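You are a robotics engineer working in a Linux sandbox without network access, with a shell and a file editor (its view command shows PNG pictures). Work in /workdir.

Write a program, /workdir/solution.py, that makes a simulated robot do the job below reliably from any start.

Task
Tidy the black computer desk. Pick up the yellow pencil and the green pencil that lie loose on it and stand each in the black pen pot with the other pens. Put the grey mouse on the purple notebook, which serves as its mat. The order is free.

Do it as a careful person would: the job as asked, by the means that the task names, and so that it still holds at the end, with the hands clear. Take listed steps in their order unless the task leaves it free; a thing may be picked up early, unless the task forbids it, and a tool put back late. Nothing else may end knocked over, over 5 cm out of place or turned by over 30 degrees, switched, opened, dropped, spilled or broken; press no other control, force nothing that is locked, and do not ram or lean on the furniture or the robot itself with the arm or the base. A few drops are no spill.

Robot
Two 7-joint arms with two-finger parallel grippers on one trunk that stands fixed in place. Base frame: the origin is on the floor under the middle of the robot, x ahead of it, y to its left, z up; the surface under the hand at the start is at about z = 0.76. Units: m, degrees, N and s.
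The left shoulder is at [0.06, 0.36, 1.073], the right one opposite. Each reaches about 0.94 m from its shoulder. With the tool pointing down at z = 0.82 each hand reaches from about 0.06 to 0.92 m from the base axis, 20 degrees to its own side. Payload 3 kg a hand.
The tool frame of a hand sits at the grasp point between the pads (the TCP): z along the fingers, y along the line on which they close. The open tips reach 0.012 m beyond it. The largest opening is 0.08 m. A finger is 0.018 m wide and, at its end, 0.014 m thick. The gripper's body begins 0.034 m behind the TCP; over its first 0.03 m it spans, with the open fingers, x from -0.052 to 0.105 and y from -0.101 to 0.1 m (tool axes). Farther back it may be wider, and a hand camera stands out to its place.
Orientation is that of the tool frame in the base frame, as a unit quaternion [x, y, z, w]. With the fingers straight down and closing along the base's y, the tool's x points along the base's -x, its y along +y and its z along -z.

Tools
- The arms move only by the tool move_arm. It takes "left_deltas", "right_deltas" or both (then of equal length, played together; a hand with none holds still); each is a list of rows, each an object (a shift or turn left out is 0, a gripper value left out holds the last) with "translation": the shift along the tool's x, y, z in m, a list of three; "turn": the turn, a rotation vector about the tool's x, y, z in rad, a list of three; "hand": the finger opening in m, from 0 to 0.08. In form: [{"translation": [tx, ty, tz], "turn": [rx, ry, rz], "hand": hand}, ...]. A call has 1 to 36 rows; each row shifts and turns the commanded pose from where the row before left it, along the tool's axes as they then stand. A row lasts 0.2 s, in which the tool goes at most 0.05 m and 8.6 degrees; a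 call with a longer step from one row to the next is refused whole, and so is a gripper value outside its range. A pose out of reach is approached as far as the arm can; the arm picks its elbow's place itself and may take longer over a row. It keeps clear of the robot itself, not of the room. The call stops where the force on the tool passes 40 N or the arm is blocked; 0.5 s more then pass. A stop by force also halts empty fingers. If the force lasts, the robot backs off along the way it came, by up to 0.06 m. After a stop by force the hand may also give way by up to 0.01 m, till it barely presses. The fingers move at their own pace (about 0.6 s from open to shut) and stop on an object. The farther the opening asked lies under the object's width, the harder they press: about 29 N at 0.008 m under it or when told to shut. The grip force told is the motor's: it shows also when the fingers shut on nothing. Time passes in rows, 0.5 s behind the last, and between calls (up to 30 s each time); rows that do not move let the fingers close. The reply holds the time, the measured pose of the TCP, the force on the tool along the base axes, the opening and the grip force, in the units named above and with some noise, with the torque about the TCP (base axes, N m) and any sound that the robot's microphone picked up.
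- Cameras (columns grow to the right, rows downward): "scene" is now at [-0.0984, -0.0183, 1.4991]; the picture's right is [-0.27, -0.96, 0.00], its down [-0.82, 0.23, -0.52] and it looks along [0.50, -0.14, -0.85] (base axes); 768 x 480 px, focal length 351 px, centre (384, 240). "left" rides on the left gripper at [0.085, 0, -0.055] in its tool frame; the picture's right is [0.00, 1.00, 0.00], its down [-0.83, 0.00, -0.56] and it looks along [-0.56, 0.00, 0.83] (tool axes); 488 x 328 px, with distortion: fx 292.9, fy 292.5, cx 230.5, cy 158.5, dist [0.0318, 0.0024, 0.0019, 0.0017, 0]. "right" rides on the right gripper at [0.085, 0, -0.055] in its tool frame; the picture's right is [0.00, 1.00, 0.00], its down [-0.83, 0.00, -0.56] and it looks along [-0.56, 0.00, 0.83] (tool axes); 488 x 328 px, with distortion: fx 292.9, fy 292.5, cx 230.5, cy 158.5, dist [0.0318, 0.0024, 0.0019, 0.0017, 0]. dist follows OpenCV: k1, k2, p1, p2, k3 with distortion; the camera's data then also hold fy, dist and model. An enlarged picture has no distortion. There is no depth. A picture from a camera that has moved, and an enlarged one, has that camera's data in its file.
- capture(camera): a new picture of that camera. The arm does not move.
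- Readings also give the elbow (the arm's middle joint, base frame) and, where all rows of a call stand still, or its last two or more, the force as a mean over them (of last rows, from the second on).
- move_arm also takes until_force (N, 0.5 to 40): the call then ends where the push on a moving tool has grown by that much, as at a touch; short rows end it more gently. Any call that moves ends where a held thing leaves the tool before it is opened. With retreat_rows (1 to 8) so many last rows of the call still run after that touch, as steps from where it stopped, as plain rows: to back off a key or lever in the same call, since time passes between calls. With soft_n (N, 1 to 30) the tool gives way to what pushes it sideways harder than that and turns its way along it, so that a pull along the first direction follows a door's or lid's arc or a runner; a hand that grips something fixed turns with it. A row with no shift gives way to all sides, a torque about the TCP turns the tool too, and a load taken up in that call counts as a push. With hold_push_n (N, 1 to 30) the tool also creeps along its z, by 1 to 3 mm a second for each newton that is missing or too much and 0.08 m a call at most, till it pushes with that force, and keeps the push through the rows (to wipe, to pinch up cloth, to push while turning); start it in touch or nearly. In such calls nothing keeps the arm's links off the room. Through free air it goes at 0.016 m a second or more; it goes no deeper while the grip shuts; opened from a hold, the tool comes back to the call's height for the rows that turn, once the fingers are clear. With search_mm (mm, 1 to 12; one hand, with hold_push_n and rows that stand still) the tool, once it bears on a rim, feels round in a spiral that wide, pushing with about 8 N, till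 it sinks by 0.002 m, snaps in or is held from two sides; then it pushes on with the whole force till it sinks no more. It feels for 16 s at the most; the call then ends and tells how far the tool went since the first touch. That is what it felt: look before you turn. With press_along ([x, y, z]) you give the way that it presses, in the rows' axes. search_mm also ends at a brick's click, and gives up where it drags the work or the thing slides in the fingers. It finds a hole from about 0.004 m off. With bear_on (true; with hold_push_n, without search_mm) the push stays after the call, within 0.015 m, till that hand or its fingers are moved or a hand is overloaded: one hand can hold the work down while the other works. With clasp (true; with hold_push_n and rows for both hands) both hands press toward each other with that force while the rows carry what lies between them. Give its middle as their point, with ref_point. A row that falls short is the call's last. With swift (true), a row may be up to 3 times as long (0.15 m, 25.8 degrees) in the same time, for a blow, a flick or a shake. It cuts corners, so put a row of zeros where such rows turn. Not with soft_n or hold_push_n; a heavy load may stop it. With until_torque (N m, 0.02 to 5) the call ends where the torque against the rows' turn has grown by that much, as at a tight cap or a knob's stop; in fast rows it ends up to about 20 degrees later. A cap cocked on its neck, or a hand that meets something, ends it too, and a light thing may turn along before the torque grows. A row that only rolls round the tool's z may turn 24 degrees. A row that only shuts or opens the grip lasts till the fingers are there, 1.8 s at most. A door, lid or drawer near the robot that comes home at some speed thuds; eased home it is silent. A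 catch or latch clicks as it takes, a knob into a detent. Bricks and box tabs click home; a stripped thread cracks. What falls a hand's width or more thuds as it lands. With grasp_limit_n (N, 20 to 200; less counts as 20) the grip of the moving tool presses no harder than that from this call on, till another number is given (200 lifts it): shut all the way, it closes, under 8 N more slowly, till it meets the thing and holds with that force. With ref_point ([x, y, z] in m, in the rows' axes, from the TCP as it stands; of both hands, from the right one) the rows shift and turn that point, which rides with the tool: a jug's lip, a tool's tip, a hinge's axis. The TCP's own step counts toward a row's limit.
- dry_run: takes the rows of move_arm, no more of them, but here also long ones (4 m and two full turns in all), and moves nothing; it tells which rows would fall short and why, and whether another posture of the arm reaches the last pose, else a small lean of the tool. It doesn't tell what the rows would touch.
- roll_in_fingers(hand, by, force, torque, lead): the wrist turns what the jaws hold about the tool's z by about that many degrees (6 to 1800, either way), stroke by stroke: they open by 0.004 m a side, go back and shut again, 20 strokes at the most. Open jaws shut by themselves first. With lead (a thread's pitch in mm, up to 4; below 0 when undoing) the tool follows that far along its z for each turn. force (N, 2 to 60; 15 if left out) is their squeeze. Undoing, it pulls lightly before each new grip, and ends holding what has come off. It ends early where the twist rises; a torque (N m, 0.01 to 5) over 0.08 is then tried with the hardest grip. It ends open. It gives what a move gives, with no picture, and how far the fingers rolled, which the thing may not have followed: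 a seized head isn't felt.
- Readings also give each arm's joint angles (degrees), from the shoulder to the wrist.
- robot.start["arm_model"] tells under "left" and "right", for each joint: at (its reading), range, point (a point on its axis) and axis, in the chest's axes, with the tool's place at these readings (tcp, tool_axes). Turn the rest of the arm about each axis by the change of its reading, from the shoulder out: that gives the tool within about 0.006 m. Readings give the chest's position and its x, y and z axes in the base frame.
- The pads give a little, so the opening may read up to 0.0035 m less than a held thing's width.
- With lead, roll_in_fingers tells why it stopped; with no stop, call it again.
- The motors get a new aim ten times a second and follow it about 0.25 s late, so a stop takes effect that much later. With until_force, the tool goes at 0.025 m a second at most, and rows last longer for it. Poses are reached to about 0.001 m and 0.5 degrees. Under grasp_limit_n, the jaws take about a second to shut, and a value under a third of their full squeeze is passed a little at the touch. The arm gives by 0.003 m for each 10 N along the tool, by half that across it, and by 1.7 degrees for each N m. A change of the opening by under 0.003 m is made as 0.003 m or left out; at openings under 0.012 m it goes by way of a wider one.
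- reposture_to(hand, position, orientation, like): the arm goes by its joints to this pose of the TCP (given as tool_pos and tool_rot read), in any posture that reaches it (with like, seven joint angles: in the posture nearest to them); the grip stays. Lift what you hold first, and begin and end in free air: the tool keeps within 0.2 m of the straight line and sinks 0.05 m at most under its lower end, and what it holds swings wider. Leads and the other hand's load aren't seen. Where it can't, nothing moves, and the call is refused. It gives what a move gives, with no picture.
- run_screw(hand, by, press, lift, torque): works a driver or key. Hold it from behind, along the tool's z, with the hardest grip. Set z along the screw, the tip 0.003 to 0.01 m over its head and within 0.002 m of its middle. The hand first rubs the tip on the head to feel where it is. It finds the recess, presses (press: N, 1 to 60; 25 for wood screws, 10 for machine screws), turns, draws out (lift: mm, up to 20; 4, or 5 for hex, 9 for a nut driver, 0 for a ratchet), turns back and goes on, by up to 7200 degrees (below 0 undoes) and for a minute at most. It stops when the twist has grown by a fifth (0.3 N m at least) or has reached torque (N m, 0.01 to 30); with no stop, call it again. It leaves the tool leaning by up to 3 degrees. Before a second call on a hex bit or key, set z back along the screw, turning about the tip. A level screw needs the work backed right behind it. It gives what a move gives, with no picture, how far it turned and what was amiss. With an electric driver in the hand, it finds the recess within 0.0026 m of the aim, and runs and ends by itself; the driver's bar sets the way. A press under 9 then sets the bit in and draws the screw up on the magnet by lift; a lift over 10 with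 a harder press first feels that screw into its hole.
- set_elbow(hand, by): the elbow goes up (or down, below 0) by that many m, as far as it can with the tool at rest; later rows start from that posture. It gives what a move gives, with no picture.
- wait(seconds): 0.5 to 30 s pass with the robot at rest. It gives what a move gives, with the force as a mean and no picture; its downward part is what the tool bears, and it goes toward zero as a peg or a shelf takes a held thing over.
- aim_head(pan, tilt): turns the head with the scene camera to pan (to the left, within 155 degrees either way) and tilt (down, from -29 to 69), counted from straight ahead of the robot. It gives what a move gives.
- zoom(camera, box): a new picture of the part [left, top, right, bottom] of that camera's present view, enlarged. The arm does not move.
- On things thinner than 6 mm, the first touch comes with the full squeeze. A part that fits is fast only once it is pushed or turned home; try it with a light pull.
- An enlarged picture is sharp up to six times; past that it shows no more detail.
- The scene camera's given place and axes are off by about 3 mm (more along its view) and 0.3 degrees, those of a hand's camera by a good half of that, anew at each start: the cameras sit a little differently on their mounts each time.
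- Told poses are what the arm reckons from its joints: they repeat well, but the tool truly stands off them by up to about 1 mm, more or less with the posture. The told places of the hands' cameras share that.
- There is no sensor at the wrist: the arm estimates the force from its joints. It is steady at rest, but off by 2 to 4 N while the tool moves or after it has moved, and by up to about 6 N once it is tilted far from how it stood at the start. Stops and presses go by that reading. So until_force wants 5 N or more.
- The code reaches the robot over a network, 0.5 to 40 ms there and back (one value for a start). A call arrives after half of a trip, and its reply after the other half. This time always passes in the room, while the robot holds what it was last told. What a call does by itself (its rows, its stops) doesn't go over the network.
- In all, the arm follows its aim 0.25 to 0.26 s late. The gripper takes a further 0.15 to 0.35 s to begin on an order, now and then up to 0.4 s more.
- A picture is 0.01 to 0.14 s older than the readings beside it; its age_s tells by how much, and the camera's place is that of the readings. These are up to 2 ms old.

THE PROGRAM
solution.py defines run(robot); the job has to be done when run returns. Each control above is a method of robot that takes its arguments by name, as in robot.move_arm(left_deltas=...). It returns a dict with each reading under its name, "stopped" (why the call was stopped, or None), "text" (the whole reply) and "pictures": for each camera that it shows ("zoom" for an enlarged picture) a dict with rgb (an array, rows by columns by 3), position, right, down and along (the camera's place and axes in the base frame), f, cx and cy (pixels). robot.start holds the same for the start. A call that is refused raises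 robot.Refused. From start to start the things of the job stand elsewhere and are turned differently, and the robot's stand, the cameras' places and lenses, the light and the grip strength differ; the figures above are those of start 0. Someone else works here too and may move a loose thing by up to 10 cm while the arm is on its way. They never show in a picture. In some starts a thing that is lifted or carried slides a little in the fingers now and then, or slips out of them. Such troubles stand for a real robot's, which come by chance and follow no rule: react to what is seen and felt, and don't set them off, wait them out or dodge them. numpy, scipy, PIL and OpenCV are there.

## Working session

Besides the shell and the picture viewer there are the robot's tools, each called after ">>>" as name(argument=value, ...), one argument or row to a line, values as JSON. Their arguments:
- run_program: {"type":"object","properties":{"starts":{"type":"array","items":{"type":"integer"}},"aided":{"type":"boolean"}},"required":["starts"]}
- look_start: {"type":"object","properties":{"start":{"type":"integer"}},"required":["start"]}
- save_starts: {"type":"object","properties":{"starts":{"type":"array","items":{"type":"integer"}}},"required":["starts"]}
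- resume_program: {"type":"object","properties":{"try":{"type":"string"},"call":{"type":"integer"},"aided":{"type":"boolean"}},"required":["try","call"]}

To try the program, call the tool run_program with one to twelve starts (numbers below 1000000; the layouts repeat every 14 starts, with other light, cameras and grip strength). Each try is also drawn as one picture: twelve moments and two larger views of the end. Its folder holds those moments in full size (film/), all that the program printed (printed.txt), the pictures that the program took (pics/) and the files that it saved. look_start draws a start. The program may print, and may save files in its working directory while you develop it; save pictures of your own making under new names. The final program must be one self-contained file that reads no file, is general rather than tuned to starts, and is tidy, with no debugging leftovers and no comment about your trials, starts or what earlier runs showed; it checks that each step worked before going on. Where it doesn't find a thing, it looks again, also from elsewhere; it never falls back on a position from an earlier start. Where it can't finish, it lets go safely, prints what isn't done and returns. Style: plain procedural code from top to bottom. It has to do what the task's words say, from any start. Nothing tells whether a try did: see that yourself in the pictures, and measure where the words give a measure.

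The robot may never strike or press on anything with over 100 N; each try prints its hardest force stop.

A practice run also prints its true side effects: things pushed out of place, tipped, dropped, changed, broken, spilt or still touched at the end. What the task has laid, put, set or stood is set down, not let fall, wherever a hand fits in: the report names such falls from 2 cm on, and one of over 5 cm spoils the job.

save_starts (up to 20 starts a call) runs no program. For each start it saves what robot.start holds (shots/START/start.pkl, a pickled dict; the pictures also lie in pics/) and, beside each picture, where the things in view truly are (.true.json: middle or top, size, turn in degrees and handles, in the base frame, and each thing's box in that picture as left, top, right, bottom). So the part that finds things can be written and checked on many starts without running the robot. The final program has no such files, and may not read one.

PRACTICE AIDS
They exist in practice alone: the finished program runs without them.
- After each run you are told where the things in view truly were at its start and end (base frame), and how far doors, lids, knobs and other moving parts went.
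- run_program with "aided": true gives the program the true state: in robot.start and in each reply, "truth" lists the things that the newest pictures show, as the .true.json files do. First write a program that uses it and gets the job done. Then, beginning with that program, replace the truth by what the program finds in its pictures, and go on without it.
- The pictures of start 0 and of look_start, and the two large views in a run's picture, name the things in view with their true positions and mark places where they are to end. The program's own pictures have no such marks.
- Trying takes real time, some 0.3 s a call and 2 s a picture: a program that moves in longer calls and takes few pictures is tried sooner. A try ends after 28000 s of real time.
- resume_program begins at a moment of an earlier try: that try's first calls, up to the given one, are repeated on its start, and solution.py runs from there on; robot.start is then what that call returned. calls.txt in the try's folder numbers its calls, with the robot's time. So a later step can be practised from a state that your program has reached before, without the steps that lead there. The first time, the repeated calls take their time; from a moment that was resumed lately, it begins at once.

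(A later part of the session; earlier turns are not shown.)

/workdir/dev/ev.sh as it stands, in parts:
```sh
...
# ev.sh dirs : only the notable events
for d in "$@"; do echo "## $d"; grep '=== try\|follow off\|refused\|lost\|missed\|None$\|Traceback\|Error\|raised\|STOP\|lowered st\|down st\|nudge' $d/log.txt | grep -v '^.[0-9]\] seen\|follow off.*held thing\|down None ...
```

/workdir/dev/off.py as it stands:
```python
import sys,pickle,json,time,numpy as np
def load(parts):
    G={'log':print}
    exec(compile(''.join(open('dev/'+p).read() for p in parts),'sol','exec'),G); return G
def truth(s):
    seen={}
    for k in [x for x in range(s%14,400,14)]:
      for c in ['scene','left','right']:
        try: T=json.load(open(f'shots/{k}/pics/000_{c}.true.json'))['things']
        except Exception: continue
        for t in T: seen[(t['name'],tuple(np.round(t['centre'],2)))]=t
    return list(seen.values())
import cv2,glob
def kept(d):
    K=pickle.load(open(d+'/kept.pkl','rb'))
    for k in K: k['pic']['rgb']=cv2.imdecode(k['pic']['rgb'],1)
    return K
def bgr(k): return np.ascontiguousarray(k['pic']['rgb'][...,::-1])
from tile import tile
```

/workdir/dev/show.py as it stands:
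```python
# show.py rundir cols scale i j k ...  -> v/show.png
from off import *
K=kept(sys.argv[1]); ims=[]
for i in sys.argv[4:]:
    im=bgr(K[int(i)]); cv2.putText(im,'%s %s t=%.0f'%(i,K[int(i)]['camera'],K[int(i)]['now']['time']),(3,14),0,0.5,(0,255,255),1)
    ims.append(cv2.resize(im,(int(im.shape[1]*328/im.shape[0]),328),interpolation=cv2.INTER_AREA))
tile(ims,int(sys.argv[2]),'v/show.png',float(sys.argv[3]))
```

```bash
cd /workdir; grep "pic " runs/029_start68/log.txt | awk -F'[][]' '$2>=200 && $2<=350' | awk '{print $1,$3,$4}' | tr '\n' ';'; echo; grep -v "pic \|ring \|seen \(white\|blue\|red\|black\)\|mount" runs/029_start58/log.txt | sed -n '/=== try green/,$p' | sed 's/np.float64//g' | cut -c1-220 | sed -n 1,26p; grep "touch\|lowered" runs/029_start64/log.txt | sed 's/the force on the tool//; s/the commanded pose.*li//' | cut -c1-200
```

```text
[200] 35 left;[202] 36 left;[207] 37 left;[215] 38 left;[228] 39 left;[246] 40 right;[259] 41 right;[263] 42 right;[294] 43 right;[294] 44 scene;[304] 45 right;[322] 46 right;[324] 47 right;[333] 48 right;[336] 49 right;[348] 50 right;[350] 51 right;
[130] === try green pencil
[130] path left [((3.9), 0, 7)]
[140] arms green pencil [(7.4, 'left'), (9.4, 'right')]
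[143] path left [((1.4), 0, 1)]
[145] seen green pencil [0.352 0.273 0.764] 0 err [2 0 0] yaw 1 tilt 0
[145] lies 0.135 0.0528
[145] path left [((7.4), 0, 2)]
[151] seen green pencil [0.351 0.273 0.764] 0 err [1 0 0] yaw 1 tilt 0
[151] grasp 70 70 5.4 5.4 0.0
[155] STOP call stopped in row 13 (left hand): the force on the tool passed its limit at 40 N (the readings are from after the stop); the commanded pose is now the me [array([0.379, 0.338, 0.774]), array([ 0.386, -0.409,
[155] touch 6 stopped in row 13 (left hand): the force on the tool passed its limit at 40 N (the readings are from after the stop); the commande [0.4 0.1 1. ] [-0.5, 0.6, 1.9]
[157] shut 0.0062 32.5
[158] inhand green pencil true [64.3 -0.1 34.1] model [63.5  0.  34.3] w 0.0062 tilt 1 z [0.781, 0.789]
[158] held [[10.0, -0.0, 3.0], [9.0, 0.0, 5.0]]
[158] path left [((9.5), 0, 20), ((13.7), 1, 20), ((10.0), 2, 20), ((13.3), 3, 20), ((13.7), 4, 20), ((14.0), 5, 20)]
[187] insert {'line': 0.0103, 'close': 0.0091, 'gap': 0.0316} lean 7.4 cost 1.02 0.55
[187] inhand green pencil true [63.5 -1.5 35.2] model [72.9  0.1 38.8] w 0.006 tilt 93 z [0.963, 1.135]
[187] held [[0.0, 0.0, -2.0], [-14.0, -2.0, 27.0]]
[187] path left [((2.1), 0, 4)]
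[192] insert {'line': 0.0103, 'close': 0.0136, 'gap': 0.0213} lean 7.4 cost 0.98 0.55
[192] inhand green pencil true [63.2 -1.9 35.5] model [66.1 -1.  51.6] w 0.006 tilt 83 z [0.963, 1.135]
[192] held [[1.0, -0.0, 3.0], [17.0, -1.0, -30.0]]
[192] path left [((2.5), 0, 4)]
[197] insert {'line': 0.0103, 'close': 0.0098, 'gap': 0.031} lean 7.4 cost 0.89 0.53
[197] inhand green pencil true [63.3 -1.  35. ] model [75.3 -1.2 38. ] w 0.006 tilt 94 z [0.965, 1.137]
[197] held [[-1.0, -0.0, -2.0], [-15.0, 1.0, 28.0]]
[64] touch 6 stopped in row 13 (right hand):  passed its limit at 43 N (the readings are from after the stop); the command [-0.3 -0.6  1.5] [0.6, -1.0, 0.5]
[102] lowered None [-2.8, 1.1, 0.7]
[104] touch 6 stopped in row 6 (right hand):  changed by as much as was asked; n [-1.  -0.7 14.1] [-1.4, 1.6, 2.7]
[105] touch 9 stopped in row 4 (right hand):  changed by as much as was asked; n [-0.8  0.1 14.2] [-2.3, -0.2, 2.8]
[190] touch 6 None [ 0.6 -0.   1.2] [-0.8, -1.7, 1.7]
[229] lowered None [-0.3, 2.2, -2.2]
[232] touch 6 None [0.2 0.2 0.6] [-0.6, 1.2, -2.8]
[327] touch 6 None [0.9 0.1 3. ] [-0.9, -1.1, 5.9]
```

```bash
cd /workdir; python3 dev/show.py runs/029_start68 3 1 39 50 44; grep "pic " runs/029_start58/log.txt | awk -F'[][]' '$2>=157 && $2<=245' | awk '{print $1,$3,$4}' | tr '\n' ';'; echo;  grep -v "pic \|ring \|seen \(white\|blue\|red\|black\)\|mount\|path" runs/029_start58/log.txt | sed -n '/^.197/,/^.33/p' | sed 's/np.float64//g' | cut -c1-150 | sed -n 4,36p
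```

```text
[158] 27 left;[158] 28 left;[158] 29 left;[187] 30 left;[187] 31 left;[187] 32 left;[192] 33 left;[192] 34 left;[192] 35 left;[197] 36 left;[197] 37 left;[197] 38 left;[201] 39 left;[201] 40 left;[201] 41 left;[206] 42 left;[206] 43 left;[206] 44 left;[210] 45 left;[210] 46 left;[210] 47 left;
[201] insert {'line': 0.0103, 'close': 0.0145, 'gap': 0.0222} lean 7.4 cost 0.93 0.55
[201] inhand green pencil true [63.6 -1.1 35.4] model [67.5 -0.9 51.1] w 0.006 tilt 84 z [0.963, 1.135]
[201] held [[-0.0, 0.0, 2.0], [13.0, -1.0, -26.0]]
[206] insert {'line': 0.0103, 'close': 0.0098, 'gap': 0.0302} lean 7.4 cost 0.9 0.53
[206] inhand green pencil true [63.8 -1.3 35.3] model [74.  -1.3 38.7] w 0.006 tilt 94 z [0.964, 1.136]
[206] held [[1.0, -0.0, -1.0], [-12.0, 1.0, 26.0]]
[210] insert {'line': 0.0103, 'close': 0.015, 'gap': 0.0226} lean 7.4 cost 0.91 0.55
[210] inhand green pencil true [63.4 -1.8 35.1] model [68.2 -0.8 51. ] w 0.006 tilt 85 z [0.964, 1.136]
[210] held [[-0.0, 0.0, 1.0], [10.0, -0.0, -19.0]]
[237] touch 6 stopped in row 11 (left hand): the force on the tool changed by as much as was asked; the commanded pose now lies on the row's lin [ 0.6
[240] === try green pencil
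[242] arms green pencil [(2.4, 'left'), (8.6, 'right')]
[247] seen green pencil [0.373 0.198 0.764] 0 err [ 0 -1  0] yaw 0 tilt 0
[247] lies 0.132 0.0205
[251] seen green pencil [0.374 0.199 0.764] 0 err [1 0 0] yaw 0 tilt 0
[251] grasp 60 60 1.0 1.0 1.0
[255] touch 6 stopped in row 14 (left hand): the force on the tool changed by as much as was asked; the commanded pose now lies on the row's lin [ 0.6
[257] shut 0.0062 32.4
[258] inhand green pencil true [67.7 -0.1 22.2] model [66.3  0.  21.7] w 0.0062 tilt 0 z [0.78, 0.788]
[258] held [[1.0, -0.0, 0.0], [1.0, 0.0, -1.0]]
[281] insert {'line': 0.0103, 'close': 0.0005, 'gap': 0.0177} lean 7.4 cost 5.79 5.58
[281] inhand green pencil true [67.8  0.5 22.4] model [66.3  0.  21.7] w 0.0062 tilt 96 z [0.952, 1.124]
[281] held [[14.0, -0.0, 3.0], [15.0, 0.0, 2.0]]
[284] insert {'line': 0.0103, 'close': 0.0143, 'gap': 0.0183} lean 7.4 cost 1.18 1.11
[284] inhand green pencil true [68.3 -0.  22.2] model [80.8  0.2 23.9] w 0.0062 tilt 96 z [0.966, 1.138]
[284] held [[-1.0, -0.0, 0.0], [-0.0, 0.0, -3.0]]
[284] pot check 0.73 0.73 [ 0. -3.  0.] clear 0.875
[293] lowered None [-1.6, 1.8, 3.7]
[295] touch 6 None [-0.2  0.3 -0.6] [0.2, 1.2, 4.0]
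[295] inhand green pencil true [68.1 -0.5 22.1] model [80.8  0.2 23.9] w 0.0062 tilt 96 z [0.775, 0.947]
[295] pot check 0.61 0.61 [ 0. -3.  0.] clear 0.75
[332] seen yellow pencil [ 0.506 -0.044  0.84 ] 0.45 err [ 0 -1  2] yaw 179 tilt 121
```

View /workdir/v/show.png

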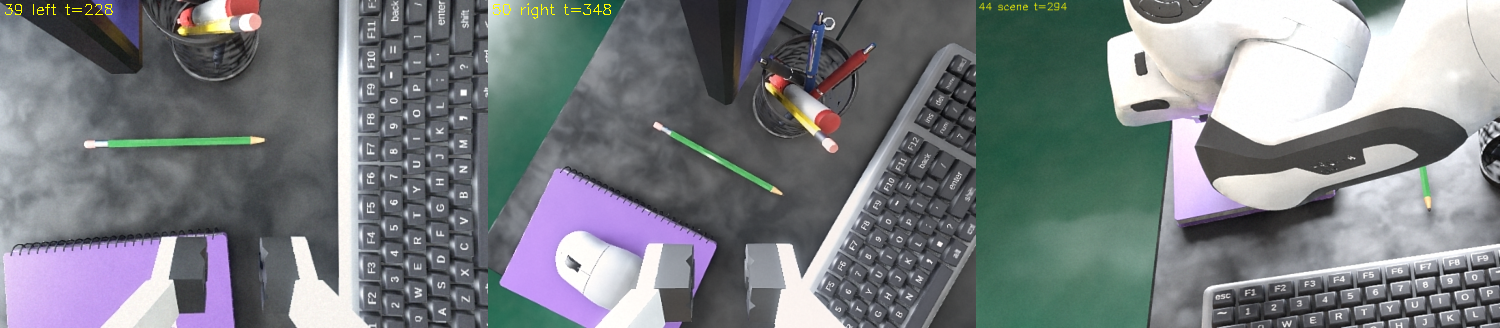

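```bash
cd /workdir; grep "pic " runs/029_start58/log.txt | awk -F'[][]' '$2>=257 && $2<=284' | awk '{print $1,$3,$4}' | tr '\n' ';'; python3 dev/show.py runs/029_start58 3 0.75 27 28 29 30 31 32 33 34 35; grep -h "held \[" runs/02[3-9]_*/log.txt | sed 's/.*held //; s/-0.0/0/g; s/\.0//g; s/[][,]//g' | awk '{a=$1;b=$6; if(a<0)a=-a; if(b<0)b=-b; if(a>5||b>5) printf "%s | ",$0; else n++} END{print "\nfine",n}'
```

```text
[258] 50 left;[258] 51 left;[258] 52 left;[281] 53 left;[281] 54 left;[281] 55 left;[284] 56 left;[284] 57 left;[284] 58 left;[284] 59 scene;12 0 2 12 1 4 | 4 0 1 5 1 -7 | 0 0 0 -1 -1 6 | 8 0 6 10 -2 3 | 16 0 3 15 0 6 | 1 0 0 -1 0 6 | 9 0 3 8 0 4 | 8 0 2 9 0 0 | 14 0 2 13 0 3 | 2 0 1 4 -1 -9 | 2 0 -1 0 -1 11 | 0 0 -1 -3 0 10 | 14 0 3 15 2 -4 | 13 0 5 14 0 4 | 6 0 1 6 0 0 | 3 0 0 0 0 11 | 10 -1 -15 -114 6 123 | -9 1 14 114 -6 -117 | 1 0 -1 -1 1 9 | 10 0 2 10 -1 6 | 0 0 -1 -2 0 10 | 10 0 3 9 0 5 | 0 0 -2 -14 -2 27 | 1 0 3 17 -1 -30 | -1 0 -2 -15 1 28 | 0 0 2 13 -1 -26 | 1 0 -1 -12 1 26 | 0 0 1 10 0 -19 | 14 0 3 15 0 2 | 0 0 -1 -4 1 16 | 17 0 3 17 1 2 | 10 0 4 10 -3 2 | -9 0 -4 -10 1 -1 | 20 0 3 20 1 2 | -15 0 -3 -15 -1 -1 | 2 0 -1 -1 0 10 | 
fine 122
```

View /workdir/v/show.png

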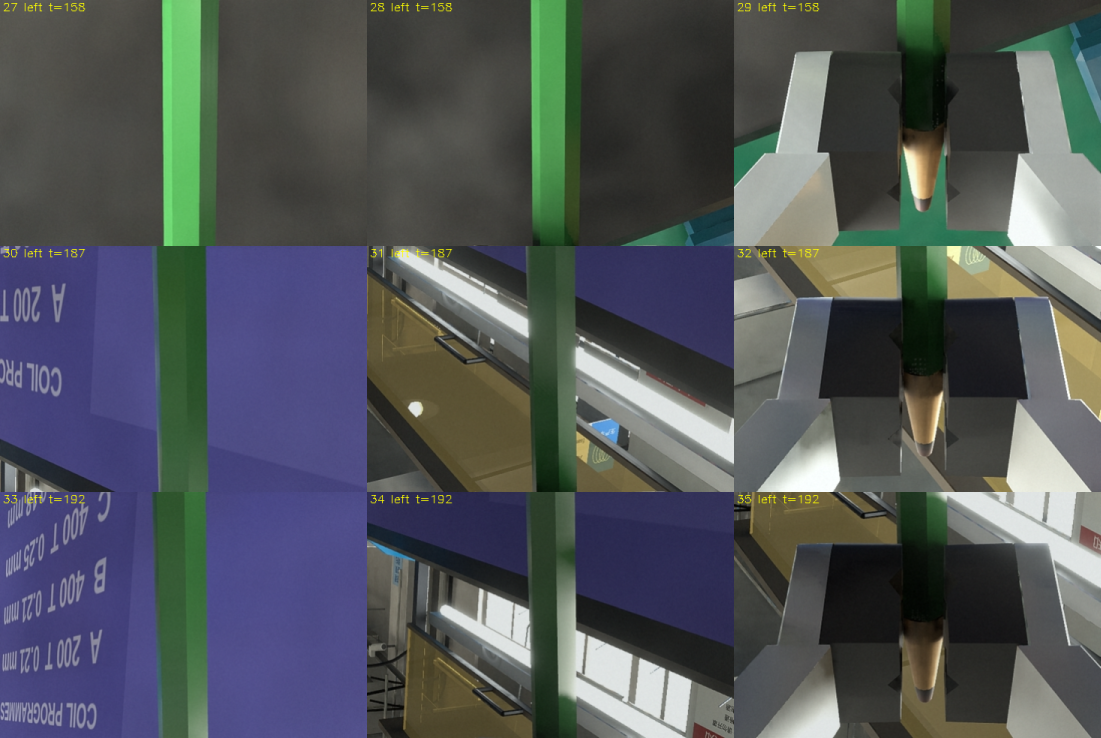

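```bash
cd /workdir; ls; ls dev; wc -l dev/p*.py
```

```text
__pycache__
dev
mont.py
pics
runs
shots
solution.py
start0
tab.py
v
base.py
build.sh
cam.py
dbg.py
dbg_run.py
ed.py
ev.sh
kin.py
lg.sh
mkres.py
off.py
p0_head.py
p1_kin.py
p2_move.py
p3_see.py
p4_find.py
p4b_pot.py
p5_look.py
p6_survey.py
p6b_carry.py
p7_pencil.py
p8_mouse.py
p9_run.py
pens.py
plan.py
show.py
sim.py
t1.py
t10.py
t11.py
t12.py
t13.py
t14.py
t15.py
t16.py
t17.py
t18.py
t19.py
t2.py
t20.py
t21.py
t22.py
t23.py
t24.py
t25.py
t26.py
t27.py
t28.py
t29.py
t3.py
t30.py
t31.py
t32.py
t33.py
t4.py
t5.py
t6.py
t7.py
t8.py
t9.py
tile.py
unused.py
x_collect.py
x_grip.py
x_one.py
x_tmp.py
  131 dev/p0_head.py
  320 dev/p1_kin.py
  132 dev/p2_move.py
  118 dev/p3_see.py
  330 dev/p4_find.py
   93 dev/p4b_pot.py
  100 dev/p5_look.py
  157 dev/p6_survey.py
   72 dev/p6b_carry.py
  273 dev/p7_pencil.py
  126 dev/p8_mouse.py
   21 dev/p9_run.py
   10 dev/pens.py
   21 dev/plan.py
 1904 total
```

```bash
cd /workdir/dev; cat p0_head.py p1_kin.py p2_move.py
```

```text
"""Tidy the desk: stand two pencils in the pen pot and put the mouse on the notebook."""
import cv2
import numpy as np
from scipy import ndimage, optimize
from scipy.spatial.transform import Rotation

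SIDES = ("left", "right")
UP = np.array([0.0, 0.0, 1.0])

# Sizes of the furniture and of the things (m).
DESK_Z = 0.76
DESK_SIZE = np.array([0.56, 0.84])
SCREEN_ON_DESK = np.array([0.083, -0.12])     # from the desk's middle: to its back, to its left
SCREEN_WIDTH, SCREEN_BOTTOM, SCREEN_TOP = 0.442, DESK_Z + 0.065, DESK_Z + 0.344
SIZE = {"keyboard": np.array([0.135, 0.44, 0.026]),
        "notebook": np.array([0.21, 0.155, 0.013]),
        "mouse": np.array([0.112, 0.063, 0.038])}
# The mouse as a stack of rings: share of its length, share of its width, shift to its front, height, fall to its front.
MOUSE_RINGS = ((0.95, 0.75, 0.0, 0.002, 0.03), (1.02, 1.0, 0.0, 0.0155, 0.06),
               (0.82, 0.86, 0.001, 0.028, 0.07), (0.45, 0.4, -0.01, 0.036, 0.05))
MOUSE_TILTS = np.radians([0, -10, 10, -20, 20, -30, 30, 45])
PENCILS = ("yellow pencil", "green pencil")
PENCIL_LENGTH, PENCIL_RADIUS, PENCIL_TOP = 0.175, 0.004, 0.0065
PAINT = np.array([0.024, 0.160])              # where a pencil's paint begins and ends, from the eraser
POT_RADIUS, POT_BORE, POT_FLOOR, POT_RIM = 0.04, 0.036, DESK_Z + 0.004, DESK_Z + 0.098
# What may stand in the pot, by colour: length, radius, the share of the length where the colour begins, the top's colour.
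STICKS = {"white": (0.135, 0.01, 0.35, "red"), "blue": (0.141, 0.0055, 0.25, "silver"),
          "red": (0.141, 0.0055, 0.25, "silver"), "black": (0.141, 0.0055, 0.25, "silver"),
          **{name: (PENCIL_LENGTH, PENCIL_RADIUS, 0.2, None) for name in PENCILS}}

ELBOW_FOLD = 168                              # degrees; folded farther, the arm comes too near itself

# The hand, in tool axes.
CAMERA_AT = np.array([0.085, 0.0, -0.055])
CAMERA_AXES = np.array([[0.0, 1.0, 0.0], [-0.827, 0.0, -0.563], [-0.563, 0.0, 0.827]])
FINGERTIP, FINGER_HALF_WIDTH = 0.012, 0.009
WIDE_OPEN, PENCIL_OPENING = 0.08, 0.018
HAND_BOXES = np.array([[[-0.021, -0.101, -0.065], [0.021, 0.101, -0.034]],
                       [[-0.031, -0.103, -0.100], [0.031, 0.103, -0.065]],
                       [[-0.055, -0.018, -0.085], [-0.031, 0.018, -0.044]],
                       [[0.074, -0.016, -0.086], [0.108, 0.016, -0.053]],
                       [[0.031, -0.008, -0.108], [0.074, 0.008, -0.074]]])
WRIST_BALLS = np.array([[0, 0, -0.245, 0.055], [0, 0, -0.19, 0.06], [0, 0, -0.135, 0.05],
                        [0, 0.055, -0.125, 0.035], [0, -0.055, -0.125, 0.035]])
HAND_BALLS = np.array([[0, 0.06, -0.06, 0.05], [0, -0.06, -0.06, 0.05], [0, 0, -0.02, 0.05], [0.08, 0, -0.07, 0.035]])

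rng = np.random.default_rng(0)
arms = {}       # each arm's joint model
now = {}        # the robot's latest readings
mounts = {}     # how far each hand's camera sits from its told place, in its own axes
world = {}      # what has been seen, by name


# ---------------------------------------------------------------- geometry

def norm(v):
    return np.linalg.norm(v, axis=-1)


def unit(v):
    v = np.asarray(v, float)
    return v / np.maximum(norm(v), 1e-9)[..., None]


def heading(yaw):
    """Level unit vectors at these angles (rad)."""
    yaw = np.asarray(yaw, float)
    return np.stack([np.cos(yaw), np.sin(yaw), np.zeros_like(yaw)], -1)


def yaw_of(v):
    return np.arctan2(v[..., 1], v[..., 0])


def turn(axis, angle):
    """Rotation matrices about these axes by these angles (rad)."""
    vectors = unit(axis) * np.asarray(angle, float)[..., None]
    return Rotation.from_rotvec(vectors.reshape(-1, 3)).as_matrix().reshape(vectors.shape + (3,))


def swing(a, b):
    """The shortest rotations that take the unit vectors a to b."""
    axis = np.cross(a, b)
    return turn(axis, np.arctan2(norm(axis), np.sum(a * b, -1)))


def apply(rotation, v):
    return (rotation @ np.asarray(v, float)[..., None])[..., 0]


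def grid(*values):
    """Every combination of these values, one to a row."""
    return np.stack(np.meshgrid(*values, indexing="ij"), -1).reshape(-1, len(values))


def into(frame, points):
    """Base-frame points in the axes of a thing that has a place and a yaw."""
    return (points - frame["at"]) @ turn(UP, frame["yaw"])


def out_of(frame, points):
    return frame["at"] + points @ turn(UP, frame["yaw"]).T


def box_distance(points, half):
    """Signed distance of points from a box that is centred on their origin."""
    over = np.abs(points) - half
    outside = np.maximum(over, 0)
    return np.sqrt(np.einsum("...i,...i", outside, outside)) + np.minimum(over.max(-1), 0)


def segment_distance(points, a, b):
    along = np.clip(np.sum((points - a) * (b - a), -1) / np.sum((b - a) ** 2, -1), 0, 1)
    return norm(points - a - along[..., None] * (b - a))


def box_points(low, high, spacing):
    """Points on the faces of a box."""
    points = grid(*[np.linspace(a, b, int(np.ceil((b - a) / spacing)) + 1) for a, b in zip(low, high)])
    return points[np.any(np.isclose(points, low) | np.isclose(points, high), 1)]


def ramp(value, low, high):
    return np.clip((value - low) / (high - low), 0, 1)


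def shortfall(value, wanted):
    """0 where the value is as large as wanted, growing to 1 where it is nil."""
    return np.maximum(1 - value / wanted, 0) ** 2


# ---------------------------------------------------------------- the arms' kinematics

def learn_arms(start):
    chest = np.array(start["chest position"], float)
    axes = np.array(start["chest axes"], float)
    for side in SIDES:
        model = start["arm_model"][side]
        joint_axes = unit(np.array(model["axis"]) @ axes)
        limits = np.array(model["range"], float).T
        limits[1, 3] = min(limits[1, 3], ELBOW_FOLD)
        arms[side] = {"at": np.array(model["at"]), "range": limits,
                      "point": chest + np.array(model["point"]) @ axes, "axis": joint_axes,
                      "cross": np.cross(np.eye(3), joint_axes[:, None]),
                      "tcp": chest + np.array(model["tcp"]) @ axes,
                      "tool": Rotation.from_matrix((np.array(model["tool_axes"]) @ axes).T).as_matrix()}
        arms[side]["home"] = yaw_of(np.array(start[side + "_tool_pos"]) - shoulder(side))


def shoulder(side):
    return arms[side]["point"][0]


def joints(side):
    return np.array(now[side + "_joint angles"], float)


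def tool(side):
    return np.array(now[side + "_tool_pos"], float), Rotation.from_quat(now[side + "_tool_rot"]).as_matrix()


def forward(side, q):
    """Tool place, tool axes, joint points and joint axes for rows of joint angles."""
    arm = arms[side]
    angles = np.radians(q - arm["at"])
    rotation = np.tile(np.eye(3), (len(q), 1, 1))
    place = np.tile(arm["point"][0], (len(q), 1))
    links = np.diff(np.vstack([arm["point"], arm["tcp"]]), axis=0)
    points, axes = [], []
    for j, cross in enumerate(arm["cross"]):
        points.append(place)
        axes.append(rotation @ arm["axis"][j])
        angle = angles[:, j, None, None]
        rotation = rotation @ (np.eye(3) + np.sin(angle) * cross + (1 - np.cos(angle)) * (cross @ cross))
        place = place + rotation @ links[j]
    return place, rotation @ arm["tool"], np.stack(points, 1), np.stack(axes, 1)


def inverse(side, places, rotations, q, rounds=12, relax=0.0):
    """Joint angles near q for these tool poses, whether they get there, and how freely the tool moves there.

    With relax, the spare joint motion is spent on getting away from the joints' limits.
    """
    low, high = arms[side]["range"]
    for step in range(rounds + 1):
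        place, rotation, points, axes = forward(side, q)
        twist = 0.5 * np.cross(rotation, rotations, axis=1).sum(2)
        error = np.hstack([places - place, 0.3 * twist])
        jacobian = np.concatenate([np.cross(axes, place[:, None] - points), 0.3 * axes], 2)
        square = jacobian.transpose(0, 2, 1) @ jacobian
        if step == rounds:
            break
        ease = -relax * (step < rounds - 6) * ((2 * q - low - high) / (high - low)) ** 3
        wanted = error - apply(jacobian.transpose(0, 2, 1), ease)
        change = ease + (jacobian @ np.linalg.solve(square + 3e-4 * np.eye(6), wanted[..., None]))[..., 0]
        change /= np.maximum(np.abs(change).max(1, keepdims=True) / 0.4, 1)
        q = np.clip(q + np.degrees(change), low + 4, high - 4)
    reached = (norm(error) < 0.002) & (np.sum(rotation * rotations, (1, 2)) > 2.9)
    return q, reached, np.sqrt(np.maximum(np.linalg.eigvalsh(square)[:, 0], 0))


def seed_postures(side, places):
    """Random elbow-up postures that point roughly at these places."""
    arm = arms[side]
    q = rng.uniform([-40, -40, -50, 60, -140, 20, -190], [40, 50, 50, 140, 140, 130, 100], (len(places), 7))
    ahead = np.c_[q[:, :1] * 0, q[:, 1:]]
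    wrist = forward(side, ahead)[2][:, 4] - shoulder(side)
    bearing = np.angle(np.exp(1j * (yaw_of(places - shoulder(side)) - yaw_of(wrist))))
    q[:, 0] = np.degrees(bearing) * arm["axis"][0][2]
    return q


# ---------------------------------------------------------------- what the arms may hit

def hand_boxes(opening):
    """The hand with its fingers, as boxes in tool axes."""
    inner = opening / 2
    finger = np.array([[[-0.009, inner, -0.008], [0.009, inner + 0.014, FINGERTIP]],
                       [[-0.010, inner, -0.020], [0.010, inner + 0.020, -0.008]],
                       [[-0.011, inner, -0.034], [0.011, inner + 0.026, -0.020]]])
    return np.concatenate([HAND_BOXES, finger, np.sort(finger * [1, -1, 1], axis=1)])


def hand_points(opening, load=None):
    """Points on the hand and on what it holds."""
    return np.vstack([box_points(low, high, 0.036) for low, high in hand_boxes(opening)] + ([load["points"]] if load else []))


def finger_points(opening):
    return np.vstack([box_points(low, high, 0.009) for low, high in hand_boxes(opening)[len(HAND_BOXES):]])


def names(load):
    return (load["name"],) if load else ()


def arm_balls(side, q):
    """Balls that cover the arm from the upper arm to the flange, then coarse ones for the hand."""
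    place, rotation, points, axes = forward(side, q)
    top, elbow, wrist = points[:, 2], points[:, 3], points[:, 4]
    forearm = unit(axes[:, 4] * np.sum(axes[:, 4] * (wrist - elbow), 1, keepdims=True))
    balls = [(top + t * (shoulder(side) - top), 0.07) for t in (0.55, 0.25)]
    balls += [(elbow + s * axes[:, 3], 0.07) for s in (-0.05, 0.05)]
    balls += [(wrist - t * forearm, 0.07) for t in (0.31, 0.23)]
    balls += [(wrist - t * forearm + s * axes[:, 5], r)
              for t, s, r in ((0.15, 0.03, 0.06), (0.15, -0.03, 0.06), (0.08, 0.06, 0.05), (0.08, -0.06, 0.05),
                              (0, 0.075, 0.055), (0, -0.075, 0.055), (0, 0, 0.06))]
    balls += [(place + rotation @ ball[:3], ball[3]) for ball in np.vstack([WRIST_BALLS, HAND_BALLS])]
    return np.stack([centre for centre, _ in balls], 1), np.array([radius for _, radius in balls])


def solids(skip=()):
    """The things seen so far, as upright boxes: their frame and their half sizes."""
    boxes = []
    if "desk" in world:
        desk = world["desk"]
        for at, half in (([0.016, 0, 0.205], [0.022, 0.236, 0.155]), ([0.07, 0, 0.15], [0.04, 0.05, 0.15]),
                         ([0.045, 0, 0], [0.111, 0.112, 0.012])):
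            boxes.append(({"at": out_of(desk, np.r_[SCREEN_ON_DESK, 0] + at), "yaw": desk["yaw"]}, np.array(half)))
    for name, size in SIZE.items():
        if name in world and name not in skip:
            boxes.append((world[name], size * [0.5, 0.5, 1]))
    return boxes


def thing_gap(points, skip=()):
    """Distance of points from the things on the desk."""
    gap = np.ones(points.shape[:-1])
    for frame, half in solids(skip):
        gap = np.minimum(gap, box_distance(into(frame, points), half))
    if "pot" in world and "pot" not in skip:
        offset = points - world["pot"]["at"]
        beside, above = norm(offset[..., :2]), offset[..., 2]
        flare = POT_RADIUS + np.clip(above - 0.07, 0, 0.03)
        gap = np.minimum(gap, box_distance(np.stack([beside, above], -1), np.stack([flare, flare * 0 + 0.18], -1)))
    for name in PENCILS:
        if name in world and name not in skip:
            gap = np.minimum(gap, segment_distance(points, *world[name]["ends"]) - PENCIL_RADIUS)
    return gap


def room_gap(side, points):
    """How far points lie inside the space taken as free: where the arm began, round the desk, and on the way to it."""
    flat, foot = points * [1, 1, 0], shoulder(side) * [1, 1, 0]
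    home = np.minimum(0.24 - segment_distance(flat, foot, foot + 0.3 * heading(arms[side]["home"])), points[..., 2] - DESK_Z - 0.15)
    between = 0.3 - segment_distance(flat, foot, world.get("desk", world["gaze"])["at"] * [1, 1, 0])
    if "desk" not in world:
        return np.maximum(home, np.minimum(between + 0.05, points[..., 2] - SCREEN_TOP - 0.04))
    around = -box_distance(into(world["desk"], points)[..., :2] + [0.15, 0], DESK_SIZE / 2 + [0.2, 0.28])
    return np.minimum(np.max([home, around, between], 0), points[..., 2] - DESK_Z)


def arm_gap(side, q, skip=()):
    """The arm's clearance from the room, the things on the desk, and the rest of the robot."""
    centres, radii = arm_balls(side, q)
    links, sizes = centres[:, :-4], radii[:-4]
    gap = np.minimum(np.min(thing_gap(links, skip) - sizes, 1), np.min(room_gap(side, links) - sizes, 1) + 0.015)
    other = SIDES[side == "left"]
    if "other arm" not in skip:
        others = arm_balls(other, joints(other)[None])[0][0]
        squares = norm(centres)[..., None] ** 2 + norm(others) ** 2 - 2 * centres @ others.T
        gap = np.minimum(gap, np.min(np.sqrt(np.abs(squares)) - radii[:, None] - radii, (1, 2)) - 0.03)
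    posts = [(shoulder(other), 0.13, 0), (np.array([-0.1, 0, 1.55]), 0.09, 0), (shoulder(side), 0.115, 8)]
    for top, radius, first in posts:
        to_post = segment_distance(centres[:, first:], top, top * [1, 1, 0]) - radii[first:] - radius
        gap = np.minimum(gap, to_post.min(1))
    to_upper_arm = norm(centres[:, -7:, None] - centres[:, None, :2]) - radii[-7:, None] - radii[:2]
    return np.minimum(gap, to_upper_arm.min((1, 2)))


def placed(places, rotations, points):
    """Points given in tool axes, in the base frame for each tool pose."""
    return places[..., None, :] + points @ np.swapaxes(rotations, -1, -2)


def hand_gap(places, rotations, points, skip=()):
    return thing_gap(placed(places, rotations, points), skip).min(-1)


# ---------------------------------------------------------------- planning

def postures_for(side, chains, skip=(), limit=60, seeds=14):
    """Ways for one arm to run through chains of tool poses, the best first.

    chains holds the places and the rotations (chain, pose, ...) and a cost for each chain.
    A way is (cost, chain, posture at the chain's first pose).
    """
    places, rotations, costs = chains
    stretch = norm(places - 0.207 * rotations[..., 2] - shoulder(side)).max(1)
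    room = np.min(thing_gap(placed(places, rotations, WRIST_BALLS[:, :3]), skip) - WRIST_BALLS[:, 3], (1, 2))
    promise = np.where((stretch < 0.8) & (room > 0.008), costs + 3 * shortfall(room, 0.05) + 2 * ramp(stretch, 0.7, 0.8), np.inf)
    order = np.argsort(promise)[:np.isfinite(promise).sum()]
    low, high = arms[side]["range"]
    for first in range(0, min(len(order), 4 * limit), limit):
        chain = np.repeat(order[first:first + limit], seeds)
        q = seed_postures(side, places[chain, -1])
        q[::seeds] = joints(side)
        q, good, _ = inverse(side, places[chain, -1], rotations[chain, -1], q, 36, 0.15)
        cost = np.zeros(len(q))
        for k in reversed(range(places.shape[1])):
            q, chain, cost = q[good], chain[good], cost[good]
            if not len(q):
                break
            q, good, freedom = inverse(side, places[chain, k], rotations[chain, k], q, 6)
            gap, play = arm_gap(side, q, skip), np.minimum(q - low, high - q).min(1)
            good &= (gap > 0.008) & (play > 7) & (freedom > 0.02)
            cost = np.maximum(cost, 3 * shortfall(gap, 0.05) + 2 * shortfall(play, 30) + 2 * shortfall(freedom, 0.07))
        else:
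            if good.any():
                q, chain, cost = q[good], chain[good], cost[good]
                cost += costs[chain] + np.abs(q - joints(side)).max(1) / 300
                cost += np.sum((q[:, [1, 2, 4]] / [120, 120, 200]) ** 2, 1)
                return [(cost[i], chain[i], q[i]) for i in np.argsort(cost)]
    return []


def least_cost(side, chains, skip):
    return min([way[0] for way in postures_for(side, chains, skip)], default=100)


def strain(side, q, load):
    """For rows of postures: the tool's place, the least clearance, and the cost of a metre's way.

    A load is best kept low and well inside the desk's edges, where it comes to no harm if it slips.
    """
    skip = names(load)
    place, rotation = forward(side, q)[:2]
    points = placed(place, rotation, hand_points(now[side + "_width"]))
    gap = np.min([arm_gap(side, q, skip), thing_gap(points, skip).min(1), room_gap(side, points[:, ::3]).min(1)], 0)
    rate = 1 + 12 * shortfall(gap, 0.03 if load else 0.05)
    if load:
        points = placed(place, rotation, load["points"])
        heights = points[..., 2] - DESK_Z
        gap = np.minimum(gap, np.minimum(thing_gap(points, skip), heights).min(1) + 0.004)
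        off_desk = box_distance(into(world["desk"], points.mean(1))[:, :2], DESK_SIZE / 2 - 0.11)
        rate += 40 * heights.mean(1) + 60 * np.maximum(off_desk, 0)
        if "up" in load:
            rate += 300 * np.maximum(heights.min(1) - 0.05, 0)
            gap = np.minimum(gap, 0.1 - heights.min(1))
    return place, gap, rate


def skimming(places, rotations, load):
    """These tool places, at the height that has the load just clear of the desk or of the low things near it."""
    points = placed(places, rotations, load["points"])
    drop = points[..., 2].min(-1, keepdims=True) - DESK_Z - 0.018
    near = thing_gap(points - drop[..., None] * UP, names(load)).min(-1, keepdims=True) < 0.055
    return places - (drop - SIZE["keyboard"][2] * near) * UP


def cheapest_way(legs):
    """The cost of the best way through layers of nodes, given each leg's cost (layer, to, from), and its nodes."""
    total, before = np.zeros(legs.shape[2]), []
    for leg in legs:
        before.append(np.argmin(leg + total, 1))
        total = np.min(leg + total, 1)
    nodes = [np.argmin(total)]
    for choice in before[::-1]:
        nodes.append(choice[nodes[-1]])
    return total.min(), np.array(nodes[::-1])


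def plan_path(side, goal, load=None):
    """The cost of a way clear of everything to a goal posture, and its postures, or None. A load goes in short steps."""
    start = joints(side)
    ends, end_gaps, _ = strain(side, np.array([start, goal]), load)
    sweep, way = np.abs(goal - start).max(), norm(ends[1] - ends[0])
    count = int(np.clip(max(sweep / 12, way / 0.025) + 2, 2, 20) if load else np.clip(max(sweep / 22, way / 0.1) + 2, 4, 10))
    line, centres = np.linspace(start, goal, count + 1), np.linspace(*ends, count + 1)
    along = np.linspace(0, 1, 4 * count + 1)
    needed = np.minimum(0.014, np.minimum(end_gaps[0] + 0.1 * along, end_gaps[1] + 0.1 * (1 - along)) - 0.004)

    def clearance(path):
        return strain(side, np.vstack([np.linspace(path[:-1], path[1:], 4, False, axis=1).reshape(-1, 7), goal]), load)[1]

    if not load and np.all(clearance(line) > np.maximum(needed, min(0.04, end_gaps.min() - 0.003))):
        return 0, np.linspace(start, goal, int(sweep / 60) + 2)[1:]
    rotations = forward(side, line)[1][:, None]
    if load and "up" in load:
        rotations = swing(rotations @ load["up"], UP) @ rotations
    best, reach = None, min(0.06 + 0.3 * way + sweep / 1200, 0.3)
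    for scale, size in ((1, 150), (0.5, 70), (0.2, 50), (0.08, 30)):
        places = centres[:, None] + reach * scale * rng.uniform(-1, 1, (count + 1, size, 3))
        places[:, 0] = centres
        if load:
            places[:, 1::2] = skimming(places[:, 1::2], rotations, load)
        q = inverse(side, places.reshape(-1, 3), np.repeat(rotations[:, 0], size, 0), np.repeat(line, size, 0), 7)[0]
        q[:size], q[-size:] = start, goal
        q, places, gaps, rates = (part.reshape(count + 1, size, -1) for part in (q, *strain(side, q, load)))
        turns = np.abs(q[1:, :, None] - q[:-1, None]).max(-1)
        steps = norm(places[1:, :, None] - places[:-1, None]) + turns / 400
        lack = np.maximum(needed[::4, None, None] - gaps, 0)
        legs = steps * (rates[1:] + rates[:-1].swapaxes(1, 2)) / 2 + 20 * steps ** 2 + (lack[1:] > 0) * (20 + 1000 * lack[1:])
        legs += 100 * (turns > 50) + 100 * np.maximum(steps - (0.09 if load else 0.25), 0)
        middles = (places[1:, :, None] + places[:-1, None]) / 2
        for _ in range(12):
            cost, nodes = cheapest_way(legs)
            path = q[np.arange(count + 1), nodes]
            faults = np.flatnonzero(np.any((clearance(path) < needed)[1:].reshape(count, 4), 1))
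            if not len(faults):
                if np.abs(np.diff(path, axis=0)).max() < 50 and (not best or cost < best[0]):
                    best = cost, path[1:]
                break
            for k in faults:
                legs[k] += 3 * (norm(middles[k] - middles[k, nodes[k + 1], nodes[k]]) < 0.2 * reach * scale)
        centres = places[np.arange(count + 1), nodes]
        if best and not load and scale < 1:
            break
    return best


# ---------------------------------------------------------------- moving

def call(action, **arguments):
    """Run one of the robot's controls and note its readings."""
    reply = action(**arguments)
    now.update({key: value for key, value in reply.items() if key != "pictures"})
    if reply.get("stopped") and ("until_force" not in arguments or "40" in reply["stopped"]): log("STOP", action.__name__, reply["stopped"][:150], [tool(s)[0].round(3) for s in SIDES])  #DBG
    return reply


def glide(robot, side, poses, step=0.02, **options):
    """Move the tool in straight lines through these poses. Returns why it stopped early, or None."""
    place, rotation = tool(side)
    rows = []
    for next_place, next_rotation in poses:
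        twist = Rotation.from_matrix(rotation.T @ next_rotation).as_rotvec()
        count = int(np.ceil(max(norm(next_place - place) / step, norm(twist) / min(6 * step, 0.13), 1e-6)))
        for i in range(count):
            axes = rotation @ Rotation.from_rotvec(twist * i / count).as_matrix()
            rows.append({"translation": ((next_place - place) @ axes / count).tolist(),
                         "turn": (twist / count).tolist()})
        place, rotation = next_place, next_rotation
    for first in range(0, len(rows), 36):
        stopped = call(robot.move_arm, **{side + "_deltas": rows[first:first + 36]}, **options)["stopped"]
        if stopped:
            return stopped
    return None


def shift(robot, side, offset, step=0.02, **options):
    place, rotation = tool(side)
    return glide(robot, side, [(place + offset, rotation)], step, **options)


def set_fingers(robot, side, opening, **options):
    call(robot.move_arm, **{side + "_deltas": [{"hand": float(opening)}, {}, {}]}, **options)
    return now[side + "_width"]


def follow(robot, side, path, load=None):
    """Go through these postures. False where the arm refuses, is stopped, loses its load or ends up otherwise."""
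    for q in path:
        place, rotation = forward(side, q[None])[:2]
        try:
            reply = call(robot.reposture_to, hand=side, position=place[0].tolist(), like=q.tolist(),
                         orientation=Rotation.from_matrix(rotation[0]).as_quat().tolist())
        except robot.Refused as refusal:
            log("refused", q.round(), refusal)  #DBG
            return False
        if reply["stopped"]:
            call(robot.wait, seconds=1.5)
        elbows = forward(side, np.array([q, joints(side)]))[2][:, 3]
        if reply["stopped"] or norm(elbows[0] - elbows[1]) > 0.06 or np.abs(joints(side) - q)[3:].max() > 25:
            log("follow off", q.round(), joints(side), reply["stopped"])  #DBG
            return False
        if load and not holds(side, load):
            log("lost", load["name"], tool(side)[0].round(3))  #DBG
            return False
    return True


def holds(side, load):
    return now[side + "_width"] > 0.4 * load["width"]


def go_to(robot, side, chains, load=None, skip=()):
    """Bring the tool to the first pose of the best chain that can be run. Returns that chain's number, or None."""
    goals = []
    for way in postures_for(side, chains, skip):
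        if len(goals) < 6 and all(np.abs(way[2] - other[2]).max() > 25 for other in goals):
            goals.append(way)
    while goals and (not load or holds(side, load)):
        plans = []
        for number, (cost, _, goal) in enumerate(goals):
            plan = None if plans and (not load or cost + 1 > min(plans)[0]) else plan_path(side, goal, load)
            if plan:
                plans.append((cost + plan[0], number, plan[1]))
        log("path", side, [(round(p[0], 1), p[1], len(p[2])) for p in plans])  #DBG
        if not plans:
            break
        _, number, path = min(plans)
        chain = goals.pop(number)[1]
        if follow(robot, side, path, load):
            return chain
    return None


def rest_pose(side, bearing):
    place = shoulder(side) + 0.33 * heading(bearing) + [0, 0, 0.19]
    return place, turn(UP, bearing) @ np.diag([-1.0, 1.0, -1.0])


def draw_back(robot, side):
    """Before anything is known of the room: draw the hand up and back along its own arm."""
    glide(robot, side, [(rest_pose(side, arms[side]["home"])[0], tool(side)[1])], 0.04)


def rest(robot, side):
    """Fold the arm up by its own shoulder, out of the head camera's view and the other arm's way."""
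    bearings = np.r_[np.sign(shoulder(side)[1]) * np.array([0.15, -0.2, 0.6]), arms[side]["home"]]
    places, rotations = (np.array(part) for part in zip(*[rest_pose(side, bearing) for bearing in bearings]))
    place, rotation = tool(side)
    if np.any((norm(places - place) < 0.02) & (np.abs(rotations - rotation).max((1, 2)) < 0.1)):
        return True
    return go_to(robot, side, (places[:, None], rotations[:, None], np.arange(4.0))) is not None


def rest_both(robot):
    for side in SIDES:
        rest(robot, side)


def make_room(robot, side):
    return rest(robot, SIDES[side == "left"])


def touch_down(robot, side, place, rotation):
    """Go slowly to a pose, ending at a light touch. Returns by how much the tool fell short."""
    for force in (6, 9):
        stopped = glide(robot, side, [(place, rotation)], 0.002, until_force=force)
        log("touch", force, stopped and stopped[:130], (1000 * (tool(side)[0] - place)).round(1), now[side + "_force"])  #DBG
        if not stopped or norm(tool(side)[0] - place) < 0.006:
            break
    return norm(tool(side)[0] - place)


def stack(places, rotations, costs, offsets):
    """Chains that come to each pose by way of these offsets from it."""
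    places = np.stack([places + offset for offset in offsets] + [places], 1)
    return places, np.repeat(rotations[:, None], places.shape[1], 1), costs
```

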